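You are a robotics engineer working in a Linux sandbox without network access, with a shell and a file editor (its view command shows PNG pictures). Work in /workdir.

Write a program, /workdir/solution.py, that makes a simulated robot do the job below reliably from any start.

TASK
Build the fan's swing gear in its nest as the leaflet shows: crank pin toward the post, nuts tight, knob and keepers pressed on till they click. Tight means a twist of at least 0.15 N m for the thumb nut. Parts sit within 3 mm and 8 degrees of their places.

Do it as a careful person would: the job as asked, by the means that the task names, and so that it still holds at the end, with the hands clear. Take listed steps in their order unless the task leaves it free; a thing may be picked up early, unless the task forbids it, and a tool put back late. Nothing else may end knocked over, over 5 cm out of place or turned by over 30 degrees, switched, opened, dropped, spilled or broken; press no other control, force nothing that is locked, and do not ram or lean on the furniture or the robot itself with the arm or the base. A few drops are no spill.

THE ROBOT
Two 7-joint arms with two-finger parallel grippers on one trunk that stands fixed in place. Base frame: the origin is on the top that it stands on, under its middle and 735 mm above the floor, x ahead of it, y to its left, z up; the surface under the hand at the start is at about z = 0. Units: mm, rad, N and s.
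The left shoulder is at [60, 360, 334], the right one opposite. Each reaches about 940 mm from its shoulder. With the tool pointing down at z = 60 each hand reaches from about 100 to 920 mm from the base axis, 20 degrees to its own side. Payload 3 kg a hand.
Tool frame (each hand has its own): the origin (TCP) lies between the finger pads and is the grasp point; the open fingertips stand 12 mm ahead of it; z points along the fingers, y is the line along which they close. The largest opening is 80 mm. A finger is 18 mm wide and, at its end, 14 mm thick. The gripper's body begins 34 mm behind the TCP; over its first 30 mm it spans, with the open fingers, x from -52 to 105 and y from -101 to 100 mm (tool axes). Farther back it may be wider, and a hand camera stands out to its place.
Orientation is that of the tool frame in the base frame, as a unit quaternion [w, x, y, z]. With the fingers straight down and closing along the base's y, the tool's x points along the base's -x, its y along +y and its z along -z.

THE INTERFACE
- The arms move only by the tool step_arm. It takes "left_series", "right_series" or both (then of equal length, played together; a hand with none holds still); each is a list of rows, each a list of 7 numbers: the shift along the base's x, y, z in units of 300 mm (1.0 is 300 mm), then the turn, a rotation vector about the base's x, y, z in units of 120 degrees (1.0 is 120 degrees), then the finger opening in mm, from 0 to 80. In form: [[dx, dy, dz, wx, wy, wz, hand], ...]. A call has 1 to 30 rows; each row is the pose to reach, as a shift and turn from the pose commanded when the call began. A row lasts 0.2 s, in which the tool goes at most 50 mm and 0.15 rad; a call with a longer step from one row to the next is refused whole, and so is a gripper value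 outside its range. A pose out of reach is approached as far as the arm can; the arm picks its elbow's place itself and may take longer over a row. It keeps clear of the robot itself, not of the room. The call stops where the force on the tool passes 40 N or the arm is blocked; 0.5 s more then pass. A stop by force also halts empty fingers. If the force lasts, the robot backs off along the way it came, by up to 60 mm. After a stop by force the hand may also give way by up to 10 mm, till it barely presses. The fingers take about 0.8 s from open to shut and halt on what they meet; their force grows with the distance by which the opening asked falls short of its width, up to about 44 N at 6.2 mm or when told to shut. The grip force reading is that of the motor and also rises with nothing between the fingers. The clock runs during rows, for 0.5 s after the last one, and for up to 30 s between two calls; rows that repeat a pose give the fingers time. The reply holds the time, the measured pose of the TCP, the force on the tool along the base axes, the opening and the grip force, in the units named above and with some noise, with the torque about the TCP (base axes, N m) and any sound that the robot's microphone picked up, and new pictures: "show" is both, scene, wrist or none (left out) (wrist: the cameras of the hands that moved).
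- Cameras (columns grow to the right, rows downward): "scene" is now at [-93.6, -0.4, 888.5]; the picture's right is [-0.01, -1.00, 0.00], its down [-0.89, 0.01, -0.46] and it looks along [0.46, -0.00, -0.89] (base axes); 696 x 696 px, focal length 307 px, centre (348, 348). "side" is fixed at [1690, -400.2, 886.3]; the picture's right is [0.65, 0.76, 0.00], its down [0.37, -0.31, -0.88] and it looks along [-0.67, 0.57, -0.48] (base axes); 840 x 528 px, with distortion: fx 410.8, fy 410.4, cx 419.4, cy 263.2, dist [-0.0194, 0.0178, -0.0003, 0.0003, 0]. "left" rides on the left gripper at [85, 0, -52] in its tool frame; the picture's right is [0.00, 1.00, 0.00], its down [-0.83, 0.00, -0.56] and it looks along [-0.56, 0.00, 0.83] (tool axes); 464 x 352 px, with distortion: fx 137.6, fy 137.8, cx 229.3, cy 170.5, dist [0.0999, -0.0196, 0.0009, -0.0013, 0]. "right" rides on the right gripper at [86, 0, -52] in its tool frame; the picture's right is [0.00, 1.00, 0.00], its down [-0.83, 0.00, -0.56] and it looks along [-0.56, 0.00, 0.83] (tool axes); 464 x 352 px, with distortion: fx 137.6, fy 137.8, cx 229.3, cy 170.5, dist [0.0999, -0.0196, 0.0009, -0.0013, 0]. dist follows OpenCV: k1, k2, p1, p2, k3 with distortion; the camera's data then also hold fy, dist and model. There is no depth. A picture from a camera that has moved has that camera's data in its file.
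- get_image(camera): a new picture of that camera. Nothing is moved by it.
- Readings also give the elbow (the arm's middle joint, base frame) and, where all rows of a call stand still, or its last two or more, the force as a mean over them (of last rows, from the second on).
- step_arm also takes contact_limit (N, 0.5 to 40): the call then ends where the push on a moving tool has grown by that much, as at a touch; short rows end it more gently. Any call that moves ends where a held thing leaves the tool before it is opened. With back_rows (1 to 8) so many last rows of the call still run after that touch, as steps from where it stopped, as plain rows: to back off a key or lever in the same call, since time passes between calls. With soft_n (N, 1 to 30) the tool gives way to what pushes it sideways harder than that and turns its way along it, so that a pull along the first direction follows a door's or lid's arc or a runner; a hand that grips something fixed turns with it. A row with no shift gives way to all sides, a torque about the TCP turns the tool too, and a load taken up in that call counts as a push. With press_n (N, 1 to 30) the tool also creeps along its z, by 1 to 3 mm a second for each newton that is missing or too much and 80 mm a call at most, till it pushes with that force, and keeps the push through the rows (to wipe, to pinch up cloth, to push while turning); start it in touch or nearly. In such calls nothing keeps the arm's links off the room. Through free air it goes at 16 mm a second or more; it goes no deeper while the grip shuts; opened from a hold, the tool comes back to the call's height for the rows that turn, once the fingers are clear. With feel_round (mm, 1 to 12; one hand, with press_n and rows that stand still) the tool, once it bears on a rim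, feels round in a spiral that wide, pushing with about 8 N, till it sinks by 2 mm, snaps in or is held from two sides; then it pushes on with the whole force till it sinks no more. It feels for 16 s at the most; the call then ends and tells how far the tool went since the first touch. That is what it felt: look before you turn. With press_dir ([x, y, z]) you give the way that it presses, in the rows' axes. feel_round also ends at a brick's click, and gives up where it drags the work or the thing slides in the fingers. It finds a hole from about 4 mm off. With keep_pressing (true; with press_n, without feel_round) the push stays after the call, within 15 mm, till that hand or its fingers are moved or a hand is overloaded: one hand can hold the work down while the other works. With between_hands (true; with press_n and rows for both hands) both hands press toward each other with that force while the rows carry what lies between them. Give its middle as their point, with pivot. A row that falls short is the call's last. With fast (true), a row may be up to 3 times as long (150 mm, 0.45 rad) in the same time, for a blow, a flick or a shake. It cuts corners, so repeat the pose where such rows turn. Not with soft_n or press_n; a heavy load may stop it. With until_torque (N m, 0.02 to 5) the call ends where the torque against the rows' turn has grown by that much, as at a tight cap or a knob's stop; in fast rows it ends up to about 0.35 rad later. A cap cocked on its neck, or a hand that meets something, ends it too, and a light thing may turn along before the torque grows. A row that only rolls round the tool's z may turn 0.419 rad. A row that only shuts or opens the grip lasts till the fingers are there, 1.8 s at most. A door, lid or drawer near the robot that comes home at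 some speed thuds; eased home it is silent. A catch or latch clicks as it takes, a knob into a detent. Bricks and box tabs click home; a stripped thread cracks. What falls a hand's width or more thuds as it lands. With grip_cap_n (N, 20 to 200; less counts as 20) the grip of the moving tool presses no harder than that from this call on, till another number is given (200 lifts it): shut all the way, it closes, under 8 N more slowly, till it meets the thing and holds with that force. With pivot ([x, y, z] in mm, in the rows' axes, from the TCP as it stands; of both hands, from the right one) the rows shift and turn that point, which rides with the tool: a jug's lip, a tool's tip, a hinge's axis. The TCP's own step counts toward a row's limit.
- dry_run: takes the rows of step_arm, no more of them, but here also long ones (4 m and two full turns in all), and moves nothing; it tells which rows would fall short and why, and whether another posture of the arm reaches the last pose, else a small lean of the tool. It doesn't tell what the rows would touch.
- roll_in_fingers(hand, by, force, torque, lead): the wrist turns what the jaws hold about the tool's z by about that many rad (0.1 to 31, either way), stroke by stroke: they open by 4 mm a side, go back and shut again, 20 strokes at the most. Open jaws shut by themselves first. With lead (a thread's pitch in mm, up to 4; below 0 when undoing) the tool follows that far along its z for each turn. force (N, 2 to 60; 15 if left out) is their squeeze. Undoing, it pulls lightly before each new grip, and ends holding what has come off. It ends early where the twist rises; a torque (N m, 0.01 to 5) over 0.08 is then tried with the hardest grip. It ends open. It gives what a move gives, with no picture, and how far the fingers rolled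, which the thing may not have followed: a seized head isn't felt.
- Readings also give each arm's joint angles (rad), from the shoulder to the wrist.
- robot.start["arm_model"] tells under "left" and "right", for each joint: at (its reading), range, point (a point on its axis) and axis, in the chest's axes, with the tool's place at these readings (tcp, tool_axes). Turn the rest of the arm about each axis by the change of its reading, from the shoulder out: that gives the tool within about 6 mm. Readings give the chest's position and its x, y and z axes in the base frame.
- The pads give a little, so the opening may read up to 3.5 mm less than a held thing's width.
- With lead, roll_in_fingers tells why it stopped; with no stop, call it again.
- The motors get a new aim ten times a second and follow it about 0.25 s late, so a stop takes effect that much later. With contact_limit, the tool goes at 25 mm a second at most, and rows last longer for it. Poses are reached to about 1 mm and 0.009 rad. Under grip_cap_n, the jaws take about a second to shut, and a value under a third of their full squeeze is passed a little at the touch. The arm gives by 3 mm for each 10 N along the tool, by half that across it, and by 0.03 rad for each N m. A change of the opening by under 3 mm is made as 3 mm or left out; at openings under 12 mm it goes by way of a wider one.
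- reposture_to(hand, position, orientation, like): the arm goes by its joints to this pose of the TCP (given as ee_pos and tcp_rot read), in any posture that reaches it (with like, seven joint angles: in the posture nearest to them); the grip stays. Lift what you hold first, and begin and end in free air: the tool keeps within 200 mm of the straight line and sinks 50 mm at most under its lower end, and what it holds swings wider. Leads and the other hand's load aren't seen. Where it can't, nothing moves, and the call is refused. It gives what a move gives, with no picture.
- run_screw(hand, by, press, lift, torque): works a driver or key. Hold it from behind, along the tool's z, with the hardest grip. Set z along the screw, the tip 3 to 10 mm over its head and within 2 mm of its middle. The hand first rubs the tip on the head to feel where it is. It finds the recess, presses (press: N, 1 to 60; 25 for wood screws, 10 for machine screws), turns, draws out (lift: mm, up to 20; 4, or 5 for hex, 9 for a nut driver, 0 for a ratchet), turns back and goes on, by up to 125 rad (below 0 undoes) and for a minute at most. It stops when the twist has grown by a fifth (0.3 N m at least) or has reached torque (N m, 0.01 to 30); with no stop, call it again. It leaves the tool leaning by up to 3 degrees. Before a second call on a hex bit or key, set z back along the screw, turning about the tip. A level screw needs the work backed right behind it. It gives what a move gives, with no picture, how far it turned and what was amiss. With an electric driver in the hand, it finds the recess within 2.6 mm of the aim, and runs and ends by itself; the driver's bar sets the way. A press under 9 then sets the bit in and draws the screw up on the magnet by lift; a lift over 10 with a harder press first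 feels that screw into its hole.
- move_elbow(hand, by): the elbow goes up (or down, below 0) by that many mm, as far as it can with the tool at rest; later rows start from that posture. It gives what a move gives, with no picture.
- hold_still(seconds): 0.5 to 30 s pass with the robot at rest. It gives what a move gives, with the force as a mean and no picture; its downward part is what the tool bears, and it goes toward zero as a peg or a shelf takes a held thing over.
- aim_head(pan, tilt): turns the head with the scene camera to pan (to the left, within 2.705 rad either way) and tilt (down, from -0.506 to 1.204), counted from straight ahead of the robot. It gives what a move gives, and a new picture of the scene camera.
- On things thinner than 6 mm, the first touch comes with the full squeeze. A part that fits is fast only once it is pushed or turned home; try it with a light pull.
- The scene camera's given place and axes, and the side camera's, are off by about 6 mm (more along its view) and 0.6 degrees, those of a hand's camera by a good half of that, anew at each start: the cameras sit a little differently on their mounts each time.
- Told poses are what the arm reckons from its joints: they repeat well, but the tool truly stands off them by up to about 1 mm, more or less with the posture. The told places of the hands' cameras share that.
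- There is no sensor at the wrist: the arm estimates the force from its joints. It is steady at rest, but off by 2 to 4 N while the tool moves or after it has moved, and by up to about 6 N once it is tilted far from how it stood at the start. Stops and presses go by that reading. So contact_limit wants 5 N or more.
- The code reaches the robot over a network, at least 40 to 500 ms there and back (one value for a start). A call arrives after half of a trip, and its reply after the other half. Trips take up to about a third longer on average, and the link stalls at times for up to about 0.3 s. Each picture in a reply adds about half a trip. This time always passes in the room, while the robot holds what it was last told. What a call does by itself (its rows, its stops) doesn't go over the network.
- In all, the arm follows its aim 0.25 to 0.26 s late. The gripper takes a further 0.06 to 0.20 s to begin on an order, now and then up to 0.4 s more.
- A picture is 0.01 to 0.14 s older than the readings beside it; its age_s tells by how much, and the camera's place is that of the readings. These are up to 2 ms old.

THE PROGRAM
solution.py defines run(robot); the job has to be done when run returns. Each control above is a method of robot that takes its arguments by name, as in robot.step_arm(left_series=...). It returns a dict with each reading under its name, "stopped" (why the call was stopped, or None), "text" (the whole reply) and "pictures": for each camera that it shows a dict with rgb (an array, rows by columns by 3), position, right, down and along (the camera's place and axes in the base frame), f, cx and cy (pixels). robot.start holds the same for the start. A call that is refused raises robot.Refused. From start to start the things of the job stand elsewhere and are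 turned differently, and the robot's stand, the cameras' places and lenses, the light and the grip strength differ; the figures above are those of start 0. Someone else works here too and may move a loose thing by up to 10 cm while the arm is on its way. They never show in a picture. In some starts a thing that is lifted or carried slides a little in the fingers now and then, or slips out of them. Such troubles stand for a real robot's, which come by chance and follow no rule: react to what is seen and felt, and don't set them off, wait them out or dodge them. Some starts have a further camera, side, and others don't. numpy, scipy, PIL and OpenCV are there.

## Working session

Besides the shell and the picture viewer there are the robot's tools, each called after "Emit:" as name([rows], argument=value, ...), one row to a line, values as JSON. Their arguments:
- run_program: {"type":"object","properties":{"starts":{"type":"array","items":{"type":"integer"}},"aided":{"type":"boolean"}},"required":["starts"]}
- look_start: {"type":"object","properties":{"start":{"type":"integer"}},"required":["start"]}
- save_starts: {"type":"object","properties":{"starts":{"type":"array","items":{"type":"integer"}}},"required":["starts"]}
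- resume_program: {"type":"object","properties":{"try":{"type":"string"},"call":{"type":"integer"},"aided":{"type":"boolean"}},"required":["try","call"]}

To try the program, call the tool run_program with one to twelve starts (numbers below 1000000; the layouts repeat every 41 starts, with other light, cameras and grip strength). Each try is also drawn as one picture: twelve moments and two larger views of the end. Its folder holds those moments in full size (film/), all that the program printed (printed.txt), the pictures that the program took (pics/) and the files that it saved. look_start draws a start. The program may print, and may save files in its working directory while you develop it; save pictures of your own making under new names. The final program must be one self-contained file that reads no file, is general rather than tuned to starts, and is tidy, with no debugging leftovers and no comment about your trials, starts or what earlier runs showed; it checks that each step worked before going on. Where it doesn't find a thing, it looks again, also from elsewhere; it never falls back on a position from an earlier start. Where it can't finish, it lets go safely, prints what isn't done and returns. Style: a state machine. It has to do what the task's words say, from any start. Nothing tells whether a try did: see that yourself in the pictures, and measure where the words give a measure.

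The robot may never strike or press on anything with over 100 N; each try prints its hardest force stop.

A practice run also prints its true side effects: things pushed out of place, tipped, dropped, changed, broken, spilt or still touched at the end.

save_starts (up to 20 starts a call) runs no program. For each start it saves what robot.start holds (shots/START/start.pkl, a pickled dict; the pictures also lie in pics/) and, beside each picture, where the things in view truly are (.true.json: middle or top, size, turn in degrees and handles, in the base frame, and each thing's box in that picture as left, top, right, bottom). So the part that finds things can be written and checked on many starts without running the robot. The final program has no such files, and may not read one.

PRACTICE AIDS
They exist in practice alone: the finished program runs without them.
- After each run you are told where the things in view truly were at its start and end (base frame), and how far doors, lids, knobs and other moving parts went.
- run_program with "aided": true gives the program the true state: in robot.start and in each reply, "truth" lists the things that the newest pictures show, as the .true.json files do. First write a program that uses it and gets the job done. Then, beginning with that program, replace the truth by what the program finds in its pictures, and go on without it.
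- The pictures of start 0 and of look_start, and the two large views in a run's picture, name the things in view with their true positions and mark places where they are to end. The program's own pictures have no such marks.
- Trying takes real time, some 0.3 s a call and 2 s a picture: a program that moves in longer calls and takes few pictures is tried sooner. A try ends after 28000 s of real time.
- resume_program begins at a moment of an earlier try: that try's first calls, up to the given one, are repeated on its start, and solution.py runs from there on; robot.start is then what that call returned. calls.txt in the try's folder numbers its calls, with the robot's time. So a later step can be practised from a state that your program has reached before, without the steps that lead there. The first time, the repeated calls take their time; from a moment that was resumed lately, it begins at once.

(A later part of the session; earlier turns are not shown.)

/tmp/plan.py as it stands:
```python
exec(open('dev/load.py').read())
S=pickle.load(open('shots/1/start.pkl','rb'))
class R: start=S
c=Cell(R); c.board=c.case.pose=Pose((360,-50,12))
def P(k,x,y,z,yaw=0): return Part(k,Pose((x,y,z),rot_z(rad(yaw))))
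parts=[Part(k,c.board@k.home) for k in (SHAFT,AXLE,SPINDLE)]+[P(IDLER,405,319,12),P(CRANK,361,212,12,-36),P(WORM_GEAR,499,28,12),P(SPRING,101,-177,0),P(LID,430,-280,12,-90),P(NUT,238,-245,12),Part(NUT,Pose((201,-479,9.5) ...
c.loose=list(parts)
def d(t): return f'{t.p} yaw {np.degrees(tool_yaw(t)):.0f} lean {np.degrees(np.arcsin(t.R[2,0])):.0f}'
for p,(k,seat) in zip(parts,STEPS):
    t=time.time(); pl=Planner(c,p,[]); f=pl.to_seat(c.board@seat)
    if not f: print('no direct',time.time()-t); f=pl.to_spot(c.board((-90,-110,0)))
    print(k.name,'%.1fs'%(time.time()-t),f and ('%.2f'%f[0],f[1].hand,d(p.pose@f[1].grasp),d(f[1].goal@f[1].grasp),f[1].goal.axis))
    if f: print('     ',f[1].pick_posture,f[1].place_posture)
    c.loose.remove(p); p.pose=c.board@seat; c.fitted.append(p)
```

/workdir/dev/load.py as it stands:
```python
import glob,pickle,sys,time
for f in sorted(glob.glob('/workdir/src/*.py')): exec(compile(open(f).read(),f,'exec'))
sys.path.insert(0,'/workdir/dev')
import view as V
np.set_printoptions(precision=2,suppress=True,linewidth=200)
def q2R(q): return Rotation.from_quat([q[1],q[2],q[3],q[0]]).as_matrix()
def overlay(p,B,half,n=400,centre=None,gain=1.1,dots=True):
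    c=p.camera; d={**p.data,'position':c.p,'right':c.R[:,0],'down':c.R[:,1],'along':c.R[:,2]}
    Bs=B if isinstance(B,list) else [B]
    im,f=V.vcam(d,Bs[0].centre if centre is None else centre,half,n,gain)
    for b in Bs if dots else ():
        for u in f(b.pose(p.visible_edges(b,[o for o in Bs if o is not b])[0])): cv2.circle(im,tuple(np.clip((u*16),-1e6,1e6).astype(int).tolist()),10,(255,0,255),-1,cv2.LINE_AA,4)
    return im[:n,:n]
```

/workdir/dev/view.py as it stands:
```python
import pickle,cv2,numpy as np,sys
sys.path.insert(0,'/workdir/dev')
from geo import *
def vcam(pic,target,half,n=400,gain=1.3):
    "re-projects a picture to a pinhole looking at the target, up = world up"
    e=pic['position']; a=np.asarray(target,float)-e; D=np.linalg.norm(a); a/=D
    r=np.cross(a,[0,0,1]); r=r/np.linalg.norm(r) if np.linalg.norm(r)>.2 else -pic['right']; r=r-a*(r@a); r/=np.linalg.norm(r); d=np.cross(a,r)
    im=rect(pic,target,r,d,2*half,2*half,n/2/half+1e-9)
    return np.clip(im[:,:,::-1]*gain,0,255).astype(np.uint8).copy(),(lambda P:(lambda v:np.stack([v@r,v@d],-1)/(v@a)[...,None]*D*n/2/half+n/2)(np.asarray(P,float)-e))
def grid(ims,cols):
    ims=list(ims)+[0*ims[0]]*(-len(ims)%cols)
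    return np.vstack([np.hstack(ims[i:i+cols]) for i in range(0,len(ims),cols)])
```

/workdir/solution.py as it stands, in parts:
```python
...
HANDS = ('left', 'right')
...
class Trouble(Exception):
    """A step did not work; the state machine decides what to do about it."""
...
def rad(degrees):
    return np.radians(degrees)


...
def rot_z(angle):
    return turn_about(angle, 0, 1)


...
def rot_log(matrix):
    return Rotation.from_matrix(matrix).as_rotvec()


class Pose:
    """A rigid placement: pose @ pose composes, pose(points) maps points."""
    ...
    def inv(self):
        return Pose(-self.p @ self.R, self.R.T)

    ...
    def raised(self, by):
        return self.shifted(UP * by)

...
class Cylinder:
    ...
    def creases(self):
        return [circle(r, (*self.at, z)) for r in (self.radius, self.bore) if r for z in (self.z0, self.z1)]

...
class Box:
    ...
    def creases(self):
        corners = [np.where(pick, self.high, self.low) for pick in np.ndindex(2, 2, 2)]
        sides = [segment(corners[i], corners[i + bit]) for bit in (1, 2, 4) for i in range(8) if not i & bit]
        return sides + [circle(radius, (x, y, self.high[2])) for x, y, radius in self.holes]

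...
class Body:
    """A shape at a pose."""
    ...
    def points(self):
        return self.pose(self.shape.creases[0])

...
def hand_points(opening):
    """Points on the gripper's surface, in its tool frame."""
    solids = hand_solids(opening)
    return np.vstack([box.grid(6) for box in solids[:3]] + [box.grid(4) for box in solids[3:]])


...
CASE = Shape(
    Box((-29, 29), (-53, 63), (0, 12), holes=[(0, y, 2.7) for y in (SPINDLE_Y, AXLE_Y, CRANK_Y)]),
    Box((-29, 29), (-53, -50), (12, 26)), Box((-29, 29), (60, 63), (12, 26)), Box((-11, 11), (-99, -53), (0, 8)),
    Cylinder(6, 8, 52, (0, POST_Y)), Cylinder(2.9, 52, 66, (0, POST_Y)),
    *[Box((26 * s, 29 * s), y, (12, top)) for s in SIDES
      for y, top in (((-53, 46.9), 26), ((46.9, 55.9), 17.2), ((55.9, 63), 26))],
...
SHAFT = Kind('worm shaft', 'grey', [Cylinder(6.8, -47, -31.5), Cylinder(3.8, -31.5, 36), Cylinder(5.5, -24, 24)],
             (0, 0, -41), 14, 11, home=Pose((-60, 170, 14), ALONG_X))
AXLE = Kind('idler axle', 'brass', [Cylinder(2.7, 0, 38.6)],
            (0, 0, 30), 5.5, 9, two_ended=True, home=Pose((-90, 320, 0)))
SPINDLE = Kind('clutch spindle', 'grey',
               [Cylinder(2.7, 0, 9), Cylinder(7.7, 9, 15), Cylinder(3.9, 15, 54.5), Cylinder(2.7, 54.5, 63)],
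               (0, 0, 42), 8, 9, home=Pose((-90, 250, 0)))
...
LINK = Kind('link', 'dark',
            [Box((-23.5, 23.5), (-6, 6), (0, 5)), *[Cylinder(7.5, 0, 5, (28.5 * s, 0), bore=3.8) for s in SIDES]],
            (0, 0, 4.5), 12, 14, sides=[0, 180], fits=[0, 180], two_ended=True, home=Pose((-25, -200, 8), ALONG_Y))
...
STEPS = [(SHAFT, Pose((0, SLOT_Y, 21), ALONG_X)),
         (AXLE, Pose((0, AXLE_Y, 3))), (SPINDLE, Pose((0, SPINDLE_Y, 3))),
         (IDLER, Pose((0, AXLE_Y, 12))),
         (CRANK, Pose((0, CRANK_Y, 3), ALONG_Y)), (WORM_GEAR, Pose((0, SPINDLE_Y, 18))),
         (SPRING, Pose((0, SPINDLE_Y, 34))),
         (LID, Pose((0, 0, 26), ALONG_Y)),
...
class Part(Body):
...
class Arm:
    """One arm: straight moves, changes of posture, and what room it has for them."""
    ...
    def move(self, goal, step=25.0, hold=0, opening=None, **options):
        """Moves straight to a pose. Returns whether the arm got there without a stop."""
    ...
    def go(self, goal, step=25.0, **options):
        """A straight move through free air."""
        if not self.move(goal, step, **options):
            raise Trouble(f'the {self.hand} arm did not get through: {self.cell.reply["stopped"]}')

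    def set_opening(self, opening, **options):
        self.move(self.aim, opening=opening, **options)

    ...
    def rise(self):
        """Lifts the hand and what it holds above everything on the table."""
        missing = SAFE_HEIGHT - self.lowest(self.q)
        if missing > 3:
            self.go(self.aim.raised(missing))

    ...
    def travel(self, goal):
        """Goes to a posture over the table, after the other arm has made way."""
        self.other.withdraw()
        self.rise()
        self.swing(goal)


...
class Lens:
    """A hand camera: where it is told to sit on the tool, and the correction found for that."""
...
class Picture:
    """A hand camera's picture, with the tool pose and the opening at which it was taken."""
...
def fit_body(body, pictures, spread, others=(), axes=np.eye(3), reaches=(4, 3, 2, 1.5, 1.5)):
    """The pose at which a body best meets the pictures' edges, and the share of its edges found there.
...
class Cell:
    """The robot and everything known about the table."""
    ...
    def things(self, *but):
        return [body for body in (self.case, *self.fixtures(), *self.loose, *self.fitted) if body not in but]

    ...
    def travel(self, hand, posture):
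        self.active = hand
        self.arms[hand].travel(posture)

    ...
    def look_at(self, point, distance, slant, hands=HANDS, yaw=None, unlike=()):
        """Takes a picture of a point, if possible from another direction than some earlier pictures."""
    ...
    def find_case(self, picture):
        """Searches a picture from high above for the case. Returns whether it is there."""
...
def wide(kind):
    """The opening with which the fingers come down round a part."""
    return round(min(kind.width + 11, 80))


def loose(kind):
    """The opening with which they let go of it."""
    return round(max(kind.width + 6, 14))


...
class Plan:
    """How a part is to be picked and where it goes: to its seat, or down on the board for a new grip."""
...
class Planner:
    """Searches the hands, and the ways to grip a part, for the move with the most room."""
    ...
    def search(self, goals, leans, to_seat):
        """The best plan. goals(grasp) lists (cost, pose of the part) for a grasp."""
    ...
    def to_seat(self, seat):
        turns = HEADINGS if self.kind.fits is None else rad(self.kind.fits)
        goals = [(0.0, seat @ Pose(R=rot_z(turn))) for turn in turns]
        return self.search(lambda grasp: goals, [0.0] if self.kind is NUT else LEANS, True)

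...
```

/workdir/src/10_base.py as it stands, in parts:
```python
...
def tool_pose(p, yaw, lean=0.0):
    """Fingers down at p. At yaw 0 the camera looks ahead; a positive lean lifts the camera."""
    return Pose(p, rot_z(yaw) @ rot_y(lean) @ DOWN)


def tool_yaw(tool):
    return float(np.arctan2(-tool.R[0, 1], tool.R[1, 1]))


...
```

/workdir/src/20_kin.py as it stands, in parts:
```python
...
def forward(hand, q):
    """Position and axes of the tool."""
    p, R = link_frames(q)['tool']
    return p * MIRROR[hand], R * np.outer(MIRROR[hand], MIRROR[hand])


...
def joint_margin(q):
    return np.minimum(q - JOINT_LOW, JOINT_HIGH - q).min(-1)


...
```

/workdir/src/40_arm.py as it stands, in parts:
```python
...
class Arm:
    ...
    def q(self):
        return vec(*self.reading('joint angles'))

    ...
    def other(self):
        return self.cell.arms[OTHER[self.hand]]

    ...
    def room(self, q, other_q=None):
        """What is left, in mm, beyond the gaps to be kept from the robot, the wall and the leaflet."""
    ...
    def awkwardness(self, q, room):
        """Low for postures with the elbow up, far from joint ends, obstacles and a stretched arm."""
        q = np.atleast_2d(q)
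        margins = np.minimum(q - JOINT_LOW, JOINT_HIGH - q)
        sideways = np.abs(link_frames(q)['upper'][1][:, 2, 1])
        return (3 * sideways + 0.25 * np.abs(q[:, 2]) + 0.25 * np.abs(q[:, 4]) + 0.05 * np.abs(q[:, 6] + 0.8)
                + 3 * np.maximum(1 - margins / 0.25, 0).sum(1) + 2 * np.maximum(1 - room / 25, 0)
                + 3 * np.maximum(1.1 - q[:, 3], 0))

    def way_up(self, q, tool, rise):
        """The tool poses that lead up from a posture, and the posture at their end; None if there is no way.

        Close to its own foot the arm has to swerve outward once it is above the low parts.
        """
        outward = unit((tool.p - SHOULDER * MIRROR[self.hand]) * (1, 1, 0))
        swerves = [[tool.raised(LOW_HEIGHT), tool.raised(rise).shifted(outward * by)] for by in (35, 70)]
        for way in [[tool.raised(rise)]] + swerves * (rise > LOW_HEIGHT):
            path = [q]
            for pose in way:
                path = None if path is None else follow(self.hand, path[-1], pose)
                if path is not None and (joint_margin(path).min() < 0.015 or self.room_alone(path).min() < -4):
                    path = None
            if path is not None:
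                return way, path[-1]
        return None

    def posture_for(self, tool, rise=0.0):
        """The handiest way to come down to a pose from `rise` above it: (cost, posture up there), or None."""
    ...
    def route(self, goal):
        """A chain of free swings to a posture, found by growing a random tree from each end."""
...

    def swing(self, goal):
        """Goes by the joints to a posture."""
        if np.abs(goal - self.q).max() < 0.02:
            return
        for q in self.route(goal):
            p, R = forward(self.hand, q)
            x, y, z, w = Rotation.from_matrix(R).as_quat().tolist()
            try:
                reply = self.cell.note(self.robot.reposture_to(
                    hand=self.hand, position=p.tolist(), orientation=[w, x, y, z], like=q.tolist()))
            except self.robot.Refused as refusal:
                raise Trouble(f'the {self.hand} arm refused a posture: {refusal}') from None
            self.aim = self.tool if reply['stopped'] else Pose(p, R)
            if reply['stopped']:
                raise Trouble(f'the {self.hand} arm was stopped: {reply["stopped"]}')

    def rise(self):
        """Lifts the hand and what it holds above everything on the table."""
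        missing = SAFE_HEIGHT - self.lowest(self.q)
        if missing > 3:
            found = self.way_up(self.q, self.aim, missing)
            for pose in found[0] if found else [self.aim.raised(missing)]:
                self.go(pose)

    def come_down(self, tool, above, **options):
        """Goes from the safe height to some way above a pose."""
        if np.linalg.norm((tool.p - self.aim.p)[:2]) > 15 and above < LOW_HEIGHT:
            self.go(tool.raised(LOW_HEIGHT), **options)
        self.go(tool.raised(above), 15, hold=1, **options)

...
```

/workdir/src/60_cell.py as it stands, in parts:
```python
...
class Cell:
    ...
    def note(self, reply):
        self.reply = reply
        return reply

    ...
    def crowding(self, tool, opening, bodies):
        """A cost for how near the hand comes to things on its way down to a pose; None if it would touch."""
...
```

```bash
cd /workdir; sed -i 's/+ swerves \* (rise > LOW_HEIGHT):/+ (swerves if rise > LOW_HEIGHT else []):/' src/40_arm.py; python3 /tmp/plan.py
```

```text
worm shaft 2.2s ('3.91', 'right', '[259.   118.52  34.37] yaw 0 lean -0', '[319.    1.4  41.5] yaw -0 lean -0', array([1., 0., 0.]))
      [ 1.37  0.26 -0.17  2.43  0.35  0.3   0.88] [ 1.01  0.13 -0.06  2.59  0.02  0.43  0.94]
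idler axle 1.1s ('0.68', 'right', '[270. 270.  48.] yaw 40 lean 0', '[360. -44.  51.] yaw 40 lean 0', array([0., 0., 1.]))
      [ 1.19  0.59  0.07  1.76 -0.05  0.8   0.58] [ 0.81  0.05 -0.    2.62  0.    0.48  0.11]
clutch spindle 0.6s ('0.44', 'right', '[270. 200.  60.] yaw 40 lean 0', '[360. -18.  63.] yaw 50 lean 0', array([0., 0., 1.]))
      [ 1.22  0.4  -0.    2.04  0.    0.71  0.51] [ 0.9   0.06 -0.05  2.55  0.01  0.53 -0.03]
idler gear 3.8s ('2.15', 'left', '[405. 319.  36.] yaw -50 lean 0', '[360. -44.  48.] yaw -40 lean 0', array([0., 0., 1.]))
      [-0.71 -0.19  0.92  2.88  0.39  0.41 -1.03] [ 0.87  0.23  0.06  2.39 -0.03  0.52  0.25]
crank gear 1.0s ('0.64', 'right', '[361.  212.   61.5] yaw 114 lean 0', '[360.  -74.   64.5] yaw 60 lean 0', array([0., 0., 1.]))
      [ 1.13  0.52 -0.04  1.84  0.03  0.79 -0.92] [ 0.77 -0.04 -0.01  2.68 -0.    0.5  -0.29]
worm gear 6.3s ('4.04', 'left', '[497.91  28.19  34.43] yaw -10 lean -7', '[360.   -16.89  52.43] yaw -90 lean -7', array([ 0., -0.,  1.]))
      [ 0.62  0.31  0.03  2.31 -0.17  0.41  0.62] [ 0.98  0.17 -0.07  2.52  0.27  0.35 -0.91]
clutch spring 3.1s ('1.93', 'left', '[ 101. -177.   14.] yaw -80 lean 0', '[360. -18.  60.] yaw -80 lean 0', array([0., 0., 1.]))
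      [ 0.89  0.4   0.58  2.25 -0.4   0.59  0.37] [ 0.96  0.21 -0.06  2.46  0.03  0.47 -0.51]
lid 0.3s ('1.26', 'left', '[ 430. -257.   31.] yaw -90 lean 0', '[360. -27.  57.] yaw -90 lean 0', array([0., 0., 1.]))
      [ 1.01  0.78  0.02  1.47 -0.02  0.89 -0.53] [ 0.96  0.21 -0.05  2.44  0.02  0.49 -0.68]
thumb nut 1.7s ('1.05', 'left', '[ 238. -245.   27.] yaw -90 lean 0', '[401. -50.  75.] yaw -0 lean 0', array([0., 0., 1.]))
      [ 1.29  0.54 -0.    1.91  0.    0.7  -0.29] [ 0.81  0.32  0.06  2.28 -0.04  0.54  0.9 ]
no direct 0.3072774410247803
thumb nut 6.1s None
link 0.7s ('1.56', 'left', '[ 335.  -250.    30.5] yaw -90 lean 0', '[ 360.  -109.5   74.8] yaw -90 lean 0', array([0., 0., 1.]))
      [ 1.18  0.64 -0.04  1.73  0.03  0.77 -0.44] [ 1.07  0.38 -0.07  2.2   0.05  0.57 -0.6 ]
pull knob 2.6s ('5.50', 'left', '[ 192.5  -345.     23.06] yaw 180 lean -30', '[356.97 -16.25  92.56] yaw -30 lean -30', array([-0., -0.,  1.]))
      [ 1.17  0.88  0.15  1.3   0.42  1.17 -2.07] [ 1.63  0.3  -0.5   2.68  0.65 -0.28 -0.02]
keeper 1.9s ('1.94', 'right', '[ 363. -436.   26.] yaw 40 lean 0', '[360.  -81.   83.3] yaw 90 lean 0', array([0., 0., 1.]))
      [-1.35 -0.21  1.24  2.87  0.53  0.39 -1.31] [ 0.83  0.05 -0.08  2.7   0.01  0.39 -0.83]
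keeper 2.0s ('1.43', 'right', '[ 416. -363.   26.] yaw 40 lean 0', '[ 360.  -138.    83.3] yaw 90 lean 0', array([0., 0., 1.]))
      [-0.51 -0.08  0.53  2.86  0.11  0.35 -0.79] [ 0.61 -0.03  0.03  2.81  0.    0.36 -0.94]
```

```bash
cd /workdir; cat > src/90_job.py <<'E'


# ---------------------------------------------------------------- the job

class Job:
    """The state machine. Each state is a method that returns the next state."""

    def __init__(self, robot):
        self.robot, self.cell = robot, Cell(robot)
        self.step, self.failures, self.shunned = 0, 0, []
        self.part = self.plan = self.held = None

    def run(self, state):
        while state:
            try:
                state = state()
            except Trouble as trouble:
                print(f'step {self.step + 1}: {trouble}')
                state = self.recover

    @property
    def kind(self):
        return STEPS[self.step][0]

    @property
    def seat(self):
        return self.cell.case.pose @ STEPS[self.step][1]

    @property
    def arm(self):
        return self.cell.arms[self.plan.hand]

    def recover(self):
        return None

    def choose(self):
        if self.step == len(STEPS):
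            return None
        self.part = next(part for part in self.cell.loose if part.kind is self.kind)
        found = Planner(self.cell, self.part, self.shunned).to_seat(self.seat)
        if found is None:
            raise Trouble('no plan')
        self.plan = found[1]
        return self.pick

    def pick(self):
        cell, arm, part, grasp = self.cell, self.arm, self.part, self.plan.grasp
        cell.travel(arm.hand, self.plan.pick_posture)
        tool = part.pose @ grasp
        above = part.points[:, 2].max() + 7 - tool(hand_points(wide(part.kind)))[:, 2].min()
        arm.come_down(tool, above, opening=wide(part.kind))
        picture = cell.photo(arm.hand)
        before = part.pose
        part.pose, support = fit_body(part, [picture], (2, 2, 0.5, 0, 0, 0.05 * (part.kind.fits is not None or part.kind is SHAFT)), cell.things(part))
        print('  near', part.pose.p - before.p, np.degrees(rot_log(part.pose.R @ before.R.T)), round(support, 2))
        tool = part.pose @ grasp
        arm.go(tool.raised(above))
        if not arm.move(tool, 5, hold=1, contact_limit=10):
            raise Trouble('the fingers met something on the way down')
        arm.set_opening(0)
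        print('  width', arm.width, arm.force, arm.tool.p - tool.p)
        if abs(arm.width - part.kind.width + 1) > 3:
            raise Trouble('the fingers did not close on the part')
        picture = cell.photo(arm.hand)
        part.pose, support = fit_body(part, [picture], (1, 1, 0.3, 0.01, 0.01, 0.03), cell.things(part), picture.tool.R)
        self.held = picture.tool.inv() @ part.pose
        off = grasp @ self.held
        print('  held', self.held(part.kind.grip) - grasp.inv()(part.kind.grip), np.degrees(rot_log(self.held.R @ grasp.R)), round(support, 2))
        cell.loose.remove(part)
        arm.load = self.held(part.shape.creases[0][::5])
        return self.carry

    def carry(self):
        arm = self.arm
        self.cell.travel(arm.hand, self.plan.place_posture)
        arm.come_down(self.plan.goal @ self.held.inv(), self.kind.entry + 4)
        return self.align

    def align(self):
        cell, arm, part = self.cell, self.arm, self.part
        in_case = cell.case.pose.inv() @ self.plan.goal
        for attempt in range(3):
            picture = cell.photo(arm.hand)
            part.pose = picture.tool @ self.held
            case, support = fit_body(cell.case, [picture], (1, 1, 1, 0.003, 0.003, 0.003), [part, *cell.fitted], reaches=(3, 2, 1.5, 1.5))
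            before = part.pose
            part.pose, support2 = fit_body(part, [picture], (1, 0.5, 0.3, 0.005, 0.02, 0.02 * (part.kind.fits is not None)), [], picture.tool.R)
            print('  case', case.p - cell.case.pose.p, np.degrees(rot_log(case.R @ cell.case.pose.R.T)), round(support, 2))
            print('  part', picture.tool.R.T @ (part.centre - before(part.shape.centre)), np.degrees(picture.tool.R.T @ rot_log(part.pose.R @ before.R.T)), round(support2, 2))
            self.held = picture.tool.inv() @ part.pose
            goal = (case @ in_case).raised(self.kind.entry + 4)
            change = goal @ part.pose.inv()
            error = goal.p - part.pose.p
            print('  error', error, np.degrees(rot_log(change.R)))
            if np.linalg.norm(error[:2]) < 0.3:
                break
            arm.go(change @ arm.aim, hold=1)
        self.depth = self.kind.entry + 4 - error[2]
        self.start = arm.tool
        return self.insert

    def insert(self):
        arm = self.arm
        force = arm.force
        arm.move(arm.aim.raised(-self.depth - 2), 2, hold=1, contact_limit=7)
        print('  insert: short by', round(self.depth - (self.start.p - arm.tool.p)[2], 2), 'side', (arm.tool.p - self.start.p)[:2], arm.force - force, self.cell.reply['stopped'])
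        print('   ', self.cell.reply['text'][:200].replace('\n', ' | '))
        self.cell.photo(arm.hand)
        if self.depth - (self.start.p - arm.tool.p)[2] > 2:
            raise Trouble('blocked')
        return self.release

    def release(self):
        arm, part = self.arm, self.part
        part.pose = self.plan.goal
        arm.set_opening(loose(part.kind))
        arm.load = np.zeros((0, 3))
        arm.rise()
        self.cell.fitted.append(part)
        self.cell.photo(arm.hand)
        self.step += 1
        return self.choose
E
cat > dev/harness.py <<'E'


import pickle,time,re,copy,io
np.set_printoptions(precision=2,suppress=True,linewidth=200)
LOG=[];CK={};TRUTH={};CALLS=[0]
KINDS={k.name:k for k,_ in STEPS}
TN={'gear case lid':'lid','swing link':'link','link keeper':'keeper'}
class Counted:
    def __init__(s,r): s.r=r; s.start=r.start; s.Refused=r.Refused
    def __getattr__(s,n):
        f=getattr(s.r,n)
        def g(**k):
            CALLS[0]+=1; r=f(**k)
            snd=[l for l in r.get('text','').split('\n') if re.search('sound|hear|click|thud|slid|slip|left the|crack',l)]
            if snd: print('   SOUND',CALLS[0],snd)
            return r
        return g
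def photo(s,hand):
    r=s.robot.get_image(camera=hand); d=r['pictures'][hand]
    p=Picture(d,s.lenses[hand],s.arms[hand].width); p.n=len(LOG); p.truth=r.get('truth')
    LOG.append(dict(hand=hand,data=d,opening=p.opening,truth=p.truth,tag=getattr(s,'tag',''),t=s.reply['time_s'],call=CALLS[0])); return p
Cell.photo=photo
def pack(o):
    if isinstance(o,Pose): return ('#P',o.p,o.R)
    if isinstance(o,Part): return ('#Part',o.kind.name,pack(o.pose),{k:pack(v) for k,v in vars(o).items() if k not in('kind','pose','shape')},id(o))
    if isinstance(o,Plan): return ('#Plan',{k:pack(v) for k,v in vars(o).items()})
    if isinstance(o,Kind): return ('#K',o.name)
    if isinstance(o,Picture): return ('#None',)
    if isinstance(o,(list,tuple)): return type(o)(pack(x) for x in o)
    if isinstance(o,dict): return {k:pack(v) for k,v in o.items()}
    return o
def unpack(o,memo):
    if isinstance(o,tuple) and o and isinstance(o[0],str) and o[0][0]=='#':
        if o[0]=='#None': return None
        if o[0]=='#P': return Pose(o[1],o[2])
        if o[0]=='#K': return KINDS[o[1]]
        if o[0]=='#Part':
            if o[4] not in memo:
                memo[o[4]]=Part(KINDS[o[1]],unpack(o[2],memo)); vars(memo[o[4]]).update(unpack(o[3],memo))
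            return memo[o[4]]
        p=Plan.__new__(Plan); vars(p).update(unpack(o[1],memo)); return p
    if isinstance(o,(list,tuple)): return type(o)(unpack(x,memo) for x in o)
    if isinstance(o,dict): return {k:unpack(v,memo) for k,v in o.items()}
    return o
def snapshot(j):
    c=j.cell
    return copy.deepcopy(pack(dict(job={k:v for k,v in vars(j).items() if k not in('robot','cell') and not callable(v) or isinstance(v,Pose)},
        cell={k:v for k,v in vars(c).items() if k not in('robot','reply','arms','lenses','case')},case=c.case.pose,reply={k:v for k,v in c.reply.items() if k!='pictures'},
        arms={h:{k:v for k,v in vars(a).items() if k not in('cell','robot')} for h,a in c.arms.items()},lenses={h:vars(l) for h,l in c.lenses.items()})))
def revive(robot,d):
    d=unpack(d,{}); j=Job.__new__(Job); c=j.cell=Cell.__new__(Cell); j.robot=c.robot=robot
    vars(j).update(d['job']); vars(c).update(d['cell']); c.reply=d['reply']; c.case=Body(CASE,d['case']); c.arms={}; c.lenses={}
    for h in HANDS:
        a=c.arms[h]=Arm.__new__(Arm); a.cell,a.robot=c,robot; vars(a).update(d['arms'][h])
        l=c.lenses[h]=Lens.__new__(Lens); vars(l).update(d['lenses'][h])
    return j
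def restore(robot,run,call,state=None):
    ck=pickle.load(open(f'/workdir/runs/{run}/ck.pkl','rb')); CK.update({k:v for k,v in ck.items() if k[0]<=call})
    key=[k for k in ck if k[0]==call and state in(None,k[2])][0]; CALLS[0]=call
    j=revive(Counted(robot),ck[key]); return j,getattr(j,key[2])
def dump(j):
    pickle.dump(LOG,open('log.pkl','wb')); pickle.dump(CK,open('ck.pkl','wb'))
def drive(j,state,until=None):
    try:
        while state:
            n=state.__name__; j.cell.tag=f'{j.step} {n}'; CK[CALLS[0],j.step,n]=snapshot(j)
            print(f'[{CALLS[0]}] t={j.cell.reply["time_s"]:.0f} pic={len(LOG)} step {j.step} {STEPS[j.step][0].name if j.step<len(STEPS) else ""}: {n}')
            if until and until(j,n): break
            try: state=state()
            except Trouble as t:
                print('  TROUBLE',t); j.trouble=str(t); state=j.recover
    finally: dump(j)
def true_parts():
    out={}
    for e in LOG:
        for t in e['truth'] or []:
            n=TN.get(t['name'],t['name'])
            if n in KINDS: out[n,tuple(np.round(np.array(t['centre'])/8))]=t
    parts=[]
    for (n,_),t in out.items():
        k=KINDS[n]; R=rot_z(rad(t['yaw'])) if k.fits is not None else np.eye(3)
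        if any(p.kind is k and np.linalg.norm(p.centre-t['centre'])<8 for p in parts): continue
        parts.append(Part(k,Pose(t['centre']-R@k.shape.centre,R)))
    return parts
def calibrate(c):
    c.tag='over'; p=c.look_at(c.board((0,0,10)),300,0,['left']); print('case',c.find_case(p),c.board.p,np.degrees(c.board.yaw))
    c.tag='cal'; P=[]
    for hand,s in(('left',-1),('right',1)):
        for yaw,slant in((-30,15),(45,45),(100,0),(165,30)):
            P.append(c.look_at(c.board((0,-10,25)),150,rad(slant),[hand],rad(s*yaw)))
    t=time.process_time(); print('support',c.calibrate(P),c.board.p,np.degrees(c.board.yaw),[(l.error[:3],np.degrees(l.error[3:])) for l in c.lenses.values()],time.process_time()-t,c.reply['time_s'])
def survey(c):
    c.tag='survey'
    for x,y in ((40,340),(50,170),(60,-150),(60,-360),(-130,-170),(-150,-350)):
        c.look_at(c.board((x,y,0)),170,0)
def by_truth(c):
    c.loose=[Part(k,c.board@k.home) for k in (SHAFT,AXLE,SPINDLE,LINK)]+[p for p in true_parts() if p.kind.home is None]
    for p in c.loose: print(p.kind.name,p.pose.p)
E
cat > mk.sh <<'E'
#!/bin/bash
# builds the practice solution: sources + harness + the run() given on stdin
cd /workdir; cat src/*.py dev/harness.py > solution.py; cat >> solution.py; python3 -c "import ast;ast.parse(open('solution.py').read())"
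E
chmod +x mk.sh; ./mk.sh <<'E'
def run(robot):
    j=Job(Counted(robot)); c=j.cell
    calibrate(c); survey(c); by_truth(c)
    drive(j,j.choose)
E
```

```text
(no output)
```

Emit:
run_program(starts=[2], aided=true)

```text
start 2: the program ran to its end; ended at 183 s after 87 calls; force stops 0; side effects: sg axle is still touched; picture: runs/009_start2/film.png
truly, at the start (base frame, mm): worm shaft middle [294.0, 220.0, 26.0], turned -90.0 degrees; clutch spindle middle [270.0, 300.0, 44.0], turned -90.0 degrees; idler gear middle [312.0, 381.0, 23.0], turned 56.0 degrees; crank gear middle [374.0, 417.0, 44.0], turned 178.0 degrees; worm gear middle [460.0, 112.0, 20.0], turned -115.0 degrees; gear case lid middle [437.0, -215.0, 23.0], turned -100.0 degrees; swing link middle [335.0, -150.0, 23.0], turned -90.0 degrees; thumb nut middle [299.0, -178.0, 19.0], turned -117.0 degrees; thumb nut middle [134.0, -216.0, 7.0], turned -6.0 degrees; pull knob middle [249.0, -337.0, 21.0], turned 39.0 degrees; link keeper middle [413.0, -361.0, 18.0], turned -166.0 degrees; link keeper middle [440.0, -315.0, 18.0], turned 27.0 degrees; swing gear leaflet middle [632.0, 50.0, 133.0], turned -90.0 degrees; gear case middle [360.0, 32.0, 45.0], turned -90.0 degrees; swing gear board middle [360.0, 50.0, 14.0], turned -90.0 degrees
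truly, at the end (base frame, mm): worm shaft middle [353.0, 101.0, 33.0], turned -91.0 degrees; clutch spindle middle [270.0, 300.0, 44.0], turned -90.0 degrees; idler axle middle [269.0, 369.0, 120.0], turned -90.0 degrees; idler gear middle [312.0, 381.0, 23.0], turned 56.0 degrees; crank gear middle [374.0, 417.0, 44.0], turned 178.0 degrees; worm gear middle [460.0, 112.0, 20.0], turned -115.0 degrees; gear case lid middle [437.0, -215.0, 23.0], turned -100.0 degrees; swing link middle [335.0, -150.0, 23.0], turned -90.0 degrees; thumb nut middle [299.0, -178.0, 19.0], turned -117.0 degrees; thumb nut middle [134.0, -216.0, 7.0], turned -6.0 degrees; pull knob middle [249.0, -337.0, 21.0], turned 39.0 degrees; swing gear board middle [360.0, 50.0, 14.0], turned -90.0 degrees; gear case middle [360.0, 32.0, 45.0], turned -90.0 degrees
case True [360.9   55.21  12.  ] -0.39961447405647094
support 0.7261990308761597 [359.71  50.29  11.82] -0.17425868760018115 [(array([-0.45,  2.44,  0.75]), array([-0.22, -0.02, -0.08])), (array([ 2.17,  0.87, -1.42]), array([-0.29,  0.08,  0.4 ]))] 1.66383342 63.0
worm shaft [300.23 220.47  25.82]
idler axle [270.68 370.56  11.82]
clutch spindle [270.47 300.56  11.82]
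link [ 334.1  -149.63   19.82]
idler gear [312.   381.    11.85]
crank gear [374.   417.    12.35]
worm gear [460.  112.   12.2]
lid [ 436.13 -219.92   12.  ]
thumb nut [ 299.  -178.    12.5]
thumb nut [ 134.  -216.     0.5]
pull knob [ 249. -337.   12.]
keeper [ 412.99 -361.     12.  ]
keeper [ 439.99 -315.     12.  ]
clutch spring [ 290.99 -361.     12.  ]
[49] t=113 pic=15 step 0 worm shaft: choose
[49] t=113 pic=15 step 0 worm shaft: pick
  near [ 0.1  -1.07 -0.07] [-0.   -0.   -0.68] 0.66
  width 12.4 [ 1.1 -1.4  0.3] [-0.2  -0.14  0.38]
  held [-0.4  -0.57  0.35] [ 0.18  0.33 -0.34] 0.57
[60] t=136 pic=17 step 0 worm shaft: carry
[64] t=143 pic=17 step 0 worm shaft: align
  case [-0.3  -0.53  0.64] [-0.   -0.02  0.02] 0.64
  part [-0.42  0.22 -0.07] [-0.    0.34  0.  ] 0.76
  error [-0.33 -0.26 -0.11] [ 0.1  -0.54  0.15]
  case [-0.38 -0.54  0.36] [-0.03  0.01  0.  ] 0.63
  part [0.2  0.01 0.02] [-0.    0.07 -0.  ] 0.73
  error [-0.14 -0.68  0.44] [-0.05  0.22 -0.35]
  case [-0.37 -0.39  0.62] [-0.01 -0.01 -0.01] 0.6
  part [-0.06  0.04 -0.03] [-0.    0.18  0.  ] 0.75
  error [-0.36 -0.29 -0.37] [-0.06  0.01  0.13]
[70] t=148 pic=20 step 0 worm shaft: insert
  insert: short by 0.57 side [ 0.5 -0.3] [-1.   0.1  1.9] stopped in row 10 (right hand): the force on the tool changed by as much as was asked; the commanded pose now lies on the row's line, as far along as the tool got
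    time_s: 151.3 | left_ee_pos: [371.6, 551.3, 651.9] | left_tcp_rot: [0.045, -0.269, 0.962, 0.012] | left_ft_force: [0.1, -0.8, 1.6] | left_moment: [-0.01, 0.15, 0.14] | left_grip_width: 79.9 | left_finger_force: 0
[72] t=151 pic=21 step 0 worm shaft: release
[75] t=155 pic=22 step 1 idler axle: choose
[75] t=155 pic=22 step 1 idler axle: pick
  near [-1.13 -0.42 -0.03] [0. 0. 0.] 0.86
  width 5.0 [2.1 0.1 0.7] [ 0.04 -0.15 -0.04]
  held [ 0.43  0.02 -0.15] [-0.16  0.06 -0.2 ] 0.8
[85] t=180 pic=24 step 1 idler axle: carry
  TROUBLE the left arm refused a posture: it found no way there; nothing moved
[87] t=182 pic=24 step 1 idler axle: recover
```

```bash
cd /workdir; cat runs/009_start2/calls.txt | tail -42 | tr '\n' ';'; ls runs/009_start2; ls src
```

```text
45 103.0 s reposture_to;46 107.4 s reposture_to;47 110.5 s reposture_to;48 112.7 s reposture_to;49 113.1 s get_image;50 117.6 s reposture_to;51 119.6 s reposture_to;52 122.4 s reposture_to;53 125.2 s reposture_to;54 128.2 s reposture_to;55 131.0 s step_arm;56 131.4 s get_image;57 132.7 s step_arm;58 134.7 s step_arm;59 136.2 s step_arm;60 136.6 s get_image;61 137.8 s reposture_to;62 139.6 s step_arm;63 140.9 s reposture_to;64 142.8 s step_arm;65 143.2 s get_image;66 144.7 s step_arm;67 145.1 s get_image;68 146.5 s step_arm;69 146.9 s get_image;70 148.4 s step_arm;71 151.3 s step_arm;72 151.7 s get_image;73 153.6 s step_arm;74 155.1 s step_arm;75 155.5 s get_image;76 163.2 s reposture_to;77 166.8 s reposture_to;78 171.0 s reposture_to;79 172.9 s reposture_to;80 175.0 s step_arm;81 175.3 s get_image;82 176.6 s step_arm;83 178.8 s step_arm;84 180.1 s step_arm;85 180.4 s get_image;86 182.3 s step_arm;calls.txt
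ck.pkl
film
film.png
log.pkl
pics
printed.txt
solution.py
10_base.py
20_kin.py
30_shapes.py
35_parts.py
40_arm.py
50_vision.py
60_cell.py
80_plan.py
90_job.py
```

View /workdir/runs/009_start2/film.png

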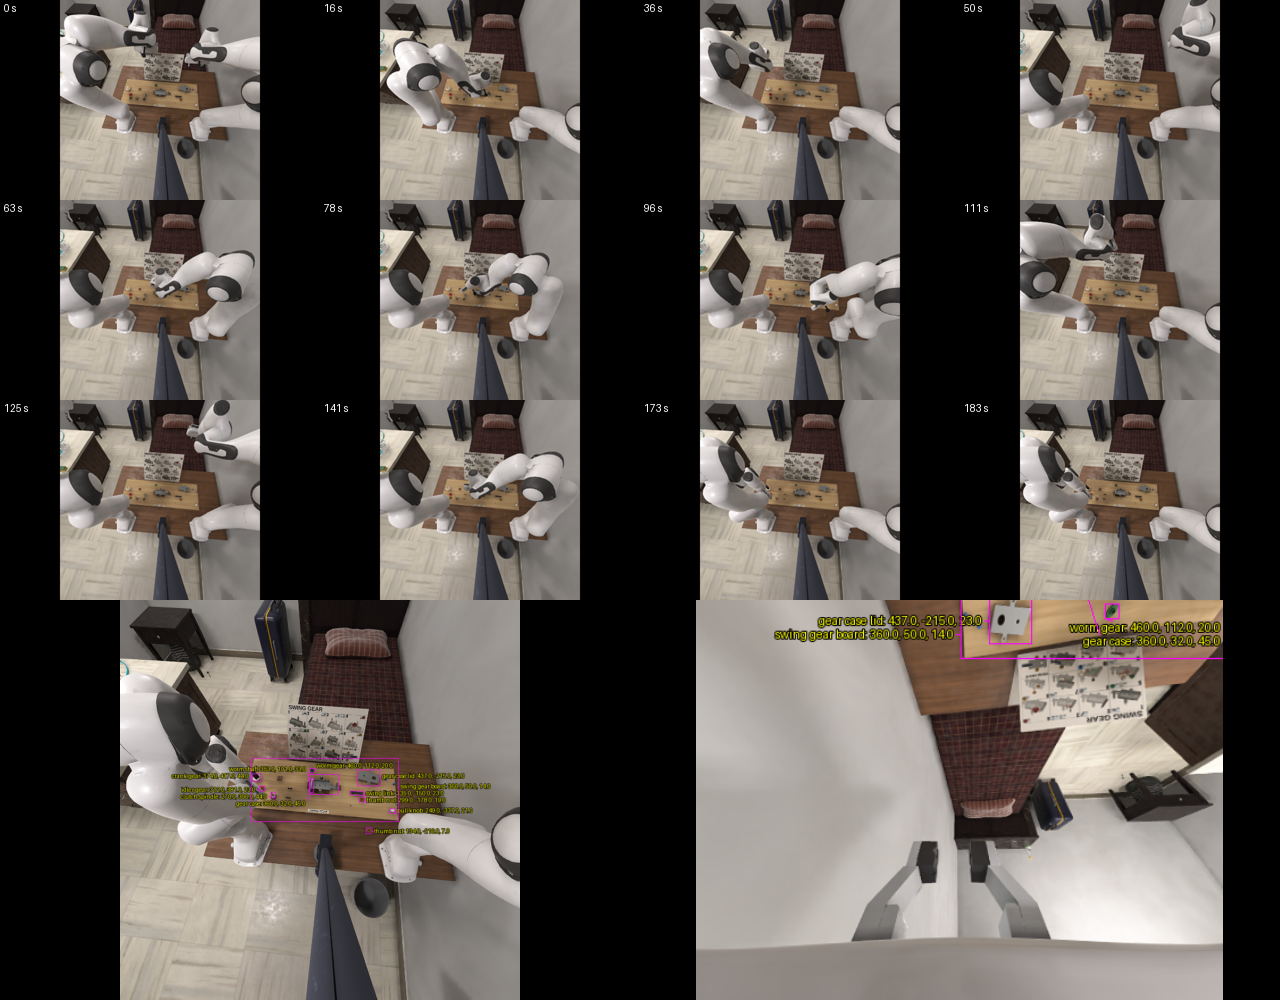

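```bash
cd /workdir; cat >> dev/load.py <<'E'
exec(open('/workdir/dev/harness.py').read())
class NoRobot:
    start=None; Refused=Exception
def ck(run,call,state=None):
    return restore(NoRobot,run,call,state)[0]
def pics(run,j):
    out=[]
    for e in pickle.load(open(f'/workdir/runs/{run}/log.pkl','rb')):
        p=Picture(e['data'],j.cell.lenses[e['hand']],e['opening']); p.truth,p.tag,p.hand,p.call=e['truth'],e['tag'],e['hand'],e['call']; out.append(p)
    return out
def dt(t): return f'{t.p} yaw {np.degrees(tool_yaw(t)):.0f} lean {np.degrees(np.arcsin(t.R[2,0])):.0f}'
E
cat > /tmp/a.py <<'E'
exec(open('dev/load.py').read())
j=ck('009_start2',87); a=j.arm
print(a.hand,a.q,dt(a.tool),a.room(a.q),j.plan.pick_posture,j.plan.place_posture, a.other.q)
r=a.route(j.plan.place_posture); print(r)
path=np.linspace(a.q,r[0],12); print(a.room(path)); print(forward('left',path)[0]); print(joint_margin(path))
j=ck('009_start2',85); print(j.arm.q, j.arm.room(j.arm.q))
E
python3 /tmp/a.py
```

```text
left [-0.8  -0.17  0.45  2.88 -2.64 -0.4   1.62] [268.2 370.3 136.4] yaw -40 lean -8 [31.54] [-0.77 -0.16  0.43  2.87 -2.66 -0.4   1.65] [ 0.86  0.   -0.07  2.73 -0.04  0.28  0.13] [-0.09 -0.55 -0.    1.41 -0.01  1.9   0.  ]
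[array([ 0.86,  0.  , -0.07,  2.73, -0.04,  0.28,  0.13])]
[ 31.54  50.63  41.61  31.81  27.45  29.56  38.03  51.72  69.04  88.41 108.54 126.75]
[[268.45 370.22 136.49]
 [309.64 330.93 139.02]
 [345.64 293.44 144.38]
 [375.72 258.36 150.94]
 [399.32 225.99 157.15]
 [416.02 196.32 161.77]
 [425.5  169.14 163.9 ]
 [427.5  144.08 163.1 ]
 [421.81 120.7  159.37]
 [408.4   98.61 153.11]
 [387.34  77.47 145.01]
 [358.95  57.05 135.99]]
[0.16 0.17 0.19 0.2  0.21 0.23 0.24 0.25 0.27 0.28 0.29 0.31]
[-0.91  0.23  0.48  2.86 -2.59 -0.03  1.44] [24.38]
```

```bash
cd /workdir; sed -i 's/CALLS\[0\]+=1; r=f(\*\*k)/r=f(**k); CALLS[0]+=1/' dev/harness.py; ./mk.sh <<'E'
def run(robot):
    j,st=restore(robot,'009_start2',87); a=j.arm; c=j.cell
    goal=j.plan.place_posture
    def rp(q):
        p,R=forward(a.hand,q); x,y,z,w=Rotation.from_matrix(R).as_quat().tolist()
        try: c.note(robot.reposture_to(hand=a.hand,position=p.tolist(),orientation=[w,x,y,z],like=q.tolist())); print('ok',q,a.q,c.reply['text'][-200:]); return True
        except robot.Refused as e: print('no',q,e)
    for k in range(4):
        q0=a.q
        if np.abs(q0-goal).max()<0.1: break
        for s in (1,.9,.8,.7,.6,.5,.4,.3,.2,.1):
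            if rp(q0+s*(goal-q0)): break
        else: break
E
```

```text
(no output)
```

Emit:
resume_program(try="009_start2", call=86, aided=true)

```text
start 2: the program ran to its end; ended at 196 s after 17 calls; force stops 0; side effects: sg axle is still touched; picture: runs/010_start2/film.png
truly, at the start (base frame, mm): worm shaft middle [294.0, 220.0, 26.0], turned -90.0 degrees; clutch spindle middle [270.0, 300.0, 44.0], turned -90.0 degrees; idler gear middle [312.0, 381.0, 23.0], turned 56.0 degrees; crank gear middle [374.0, 417.0, 44.0], turned 178.0 degrees; worm gear middle [460.0, 112.0, 20.0], turned -115.0 degrees; gear case lid middle [437.0, -215.0, 23.0], turned -100.0 degrees; swing link middle [335.0, -150.0, 23.0], turned -90.0 degrees; thumb nut middle [299.0, -178.0, 19.0], turned -117.0 degrees; thumb nut middle [134.0, -216.0, 7.0], turned -6.0 degrees; pull knob middle [249.0, -337.0, 21.0], turned 39.0 degrees; link keeper middle [413.0, -361.0, 18.0], turned -166.0 degrees; link keeper middle [440.0, -315.0, 18.0], turned 27.0 degrees; swing gear leaflet middle [632.0, 50.0, 133.0], turned -90.0 degrees; gear case middle [360.0, 32.0, 45.0], turned -90.0 degrees; swing gear board middle [360.0, 50.0, 14.0], turned -90.0 degrees
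truly, at the end (base frame, mm): worm shaft middle [353.0, 101.0, 33.0], turned -91.0 degrees; clutch spindle middle [270.0, 300.0, 44.0], turned -90.0 degrees; idler gear middle [312.0, 381.0, 23.0], turned 56.0 degrees; crank gear middle [374.0, 417.0, 44.0], turned 178.0 degrees; worm gear middle [460.0, 112.0, 20.0], turned -115.0 degrees; gear case lid middle [437.0, -215.0, 23.0], turned -100.0 degrees; swing link middle [335.0, -150.0, 23.0], turned -90.0 degrees; thumb nut middle [299.0, -178.0, 19.0], turned -117.0 degrees; thumb nut middle [134.0, -216.0, 7.0], turned -6.0 degrees; pull knob middle [249.0, -337.0, 21.0], turned 39.0 degrees; gear case middle [360.0, 32.0, 45.0], turned -90.0 degrees; swing gear board middle [360.0, 50.0, 14.0], turned -90.0 degrees; swing gear leaflet middle [632.0, 50.0, 133.0], turned -90.0 degrees
no [ 0.86  0.   -0.07  2.73 -0.04  0.28  0.13] it found no way there; nothing moved
no [ 0.69 -0.01 -0.02  2.75 -0.3   0.21  0.28] it found no way there; nothing moved
no [ 0.53 -0.03  0.04  2.76 -0.56  0.14  0.43] it found no way there; nothing moved
no [ 0.36 -0.05  0.09  2.77 -0.82  0.07  0.57] it found no way there; nothing moved
no [ 0.19 -0.07  0.14  2.79 -1.08  0.01  0.72] it found no way there; nothing moved
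no [ 0.03 -0.08  0.19  2.8  -1.34 -0.06  0.87] it found no way there; nothing moved
no [-0.14 -0.1   0.24  2.82 -1.6  -0.13  1.02] it found no way there; nothing moved
ok [-0.3  -0.12  0.29  2.83 -1.86 -0.2   1.17] [-0.32 -0.11  0.32  2.82 -1.92 -0.2   1.24] .003, 1.405, -0.009, 1.895, 0.002]
right_elbow: [-36.2, -352.1, 646.0]
chest position: [0.1, -0.0, 334.1]
chest axes: [[1.0, 0.0, 0.0], [0.0, 1.0, 0.0], [0.0, 0.0, 1.0]]
head pan, tilt: [0.098, 1.157]
no [ 0.86  0.   -0.07  2.73 -0.04  0.28  0.13] it found no way there; nothing moved
no [ 0.74 -0.01 -0.03  2.74 -0.23  0.23  0.24] it found no way there; nothing moved
no [ 0.62 -0.02  0.01  2.75 -0.42  0.18  0.35] it found no way there; nothing moved
no [ 0.5  -0.03  0.05  2.76 -0.6   0.13  0.46] it found no way there; nothing moved
no [ 0.39 -0.04  0.09  2.77 -0.79  0.09  0.57] it found no way there; nothing moved
no [ 0.27 -0.05  0.12  2.77 -0.98  0.04  0.68] it found no way there; nothing moved
ok [ 0.15 -0.07  0.16  2.78 -1.17 -0.01  0.79] [ 0.12 -0.07  0.19  2.78 -1.18 -0.01  0.81] .003, 1.405, -0.009, 1.895, 0.002]
right_elbow: [-36.2, -352.1, 646.0]
chest position: [0.1, -0.0, 334.1]
chest axes: [[1.0, 0.0, 0.0], [0.0, 1.0, 0.0], [0.0, 0.0, 1.0]]
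head pan, tilt: [0.098, 1.157]
ok [ 0.86  0.   -0.07  2.73 -0.04  0.28  0.13] [ 0.55  0.    0.24  2.73 -0.05  0.28  0.14] .003, 1.405, -0.009, 1.895, 0.002]
right_elbow: [-36.2, -352.1, 646.0]
chest position: [0.1, -0.0, 334.1]
chest axes: [[1.0, 0.0, 0.0], [0.0, 1.0, 0.0], [0.0, 0.0, 1.0]]
head pan, tilt: [0.098, 1.157]
ok [ 0.86  0.   -0.07  2.73 -0.04  0.28  0.13] [ 0.55  0.    0.24  2.73 -0.05  0.28  0.14] .003, 1.405, -0.009, 1.895, 0.002]
right_elbow: [-36.2, -352.1, 646.0]
chest position: [0.1, -0.0, 334.1]
chest axes: [[1.0, 0.0, 0.0], [0.0, 1.0, 0.0], [0.0, 0.0, 1.0]]
head pan, tilt: [0.098, 1.157]
```

```bash
cd /workdir; python3 - <<'E'
s=open('src/40_arm.py').read()
old=s[s.index("    def swing(self, goal):"):s.index("    def rise(self):")]
new='''    def swing_straight(self, q):
        """One even run of the joints. The robot refuses a long run where room is scarce, but takes its halves."""
        p, R = forward(self.hand, q)
        x, y, z, w = Rotation.from_matrix(R).as_quat().tolist()
        try:
            reply = self.cell.note(self.robot.reposture_to(
                hand=self.hand, position=p.tolist(), orientation=[w, x, y, z], like=q.tolist()))
        except self.robot.Refused as refusal:
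            if np.abs(q - self.q).max() < 0.4:
                raise Trouble(f'the {self.hand} arm refused a posture: {refusal}') from None
            self.swing_straight((self.q + q) / 2)
            return self.swing_straight(q)
        self.aim = self.tool if reply['stopped'] else Pose(p, R)
        if reply['stopped']:
            raise Trouble(f'the {self.hand} arm was stopped: {reply["stopped"]}')

    def swing(self, goal):
        """Goes by the joints to a posture."""
        if np.abs(goal - self.q).max() > 0.03:
            for q in self.route(goal):
                self.swing_straight(q)

'''
s=s.replace(old,new).replace("0.25 * np.abs(q[:, 4])","0.25 * np.abs(q[:, 4]) + 1.5 * (np.abs(q[:, 4]) > 1.5)")
open('src/40_arm.py','w').write(s)
E
cat > /tmp/a.py <<'E'
exec(open('dev/load.py').read())
j=ck('009_start2',75,'choose'); c=j.cell
p=[p for p in c.loose if p.kind is AXLE][0]
for h in HANDS:
  for yaw in range(-180,180,30):
    T=tool_pose(p.pose((0,0,36)),rad(yaw)); f=c.arms[h].posture_for(T,88); print(h,yaw,c.crowding(T,wide(AXLE),c.things()),f)
f=Planner(c,p,[]).to_seat(j.seat); print(f[0],f[1].hand,dt(p.pose@f[1].grasp),f[1].pick_posture)
E
python3 /tmp/a.py
```

```text
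left -180 0.4386446801505858 None
left -150 0.3999632163202834 None
left -120 0.30375000000000296 None
left -90 0.30375000000000474 None
left -60 0.4487089913928446 None
left -30 0.40784213425820937 None
left 0 0.4386446801505858 None
left 30 0.3999632163202834 None
left 60 0.30375000000000296 None
left 90 0.30375000000000474 None
left 120 0.44870899139284315 None
left 150 0.40784213425820937 None
right -180 0.4386446801505858 None
right -150 0.3999632163202834 None
right -120 0.30375000000000296 None
right -90 0.30375000000000474 None
right -60 0.4487089913928446 None
right -30 0.40784213425820937 None
right 0 0.4386446801505858 None
right 30 0.3999632163202834 None
right 60 0.30375000000000296 None
right 90 0.30375000000000474 None
right 120 0.44870899139284315 None
right 150 0.40784213425820937 None
2.493563625273478 right [271.28 370.06  47.77] yaw 140 lean -7 [ 0.79  1.02  0.73  1.26 -0.57  1.03 -0.93]
```

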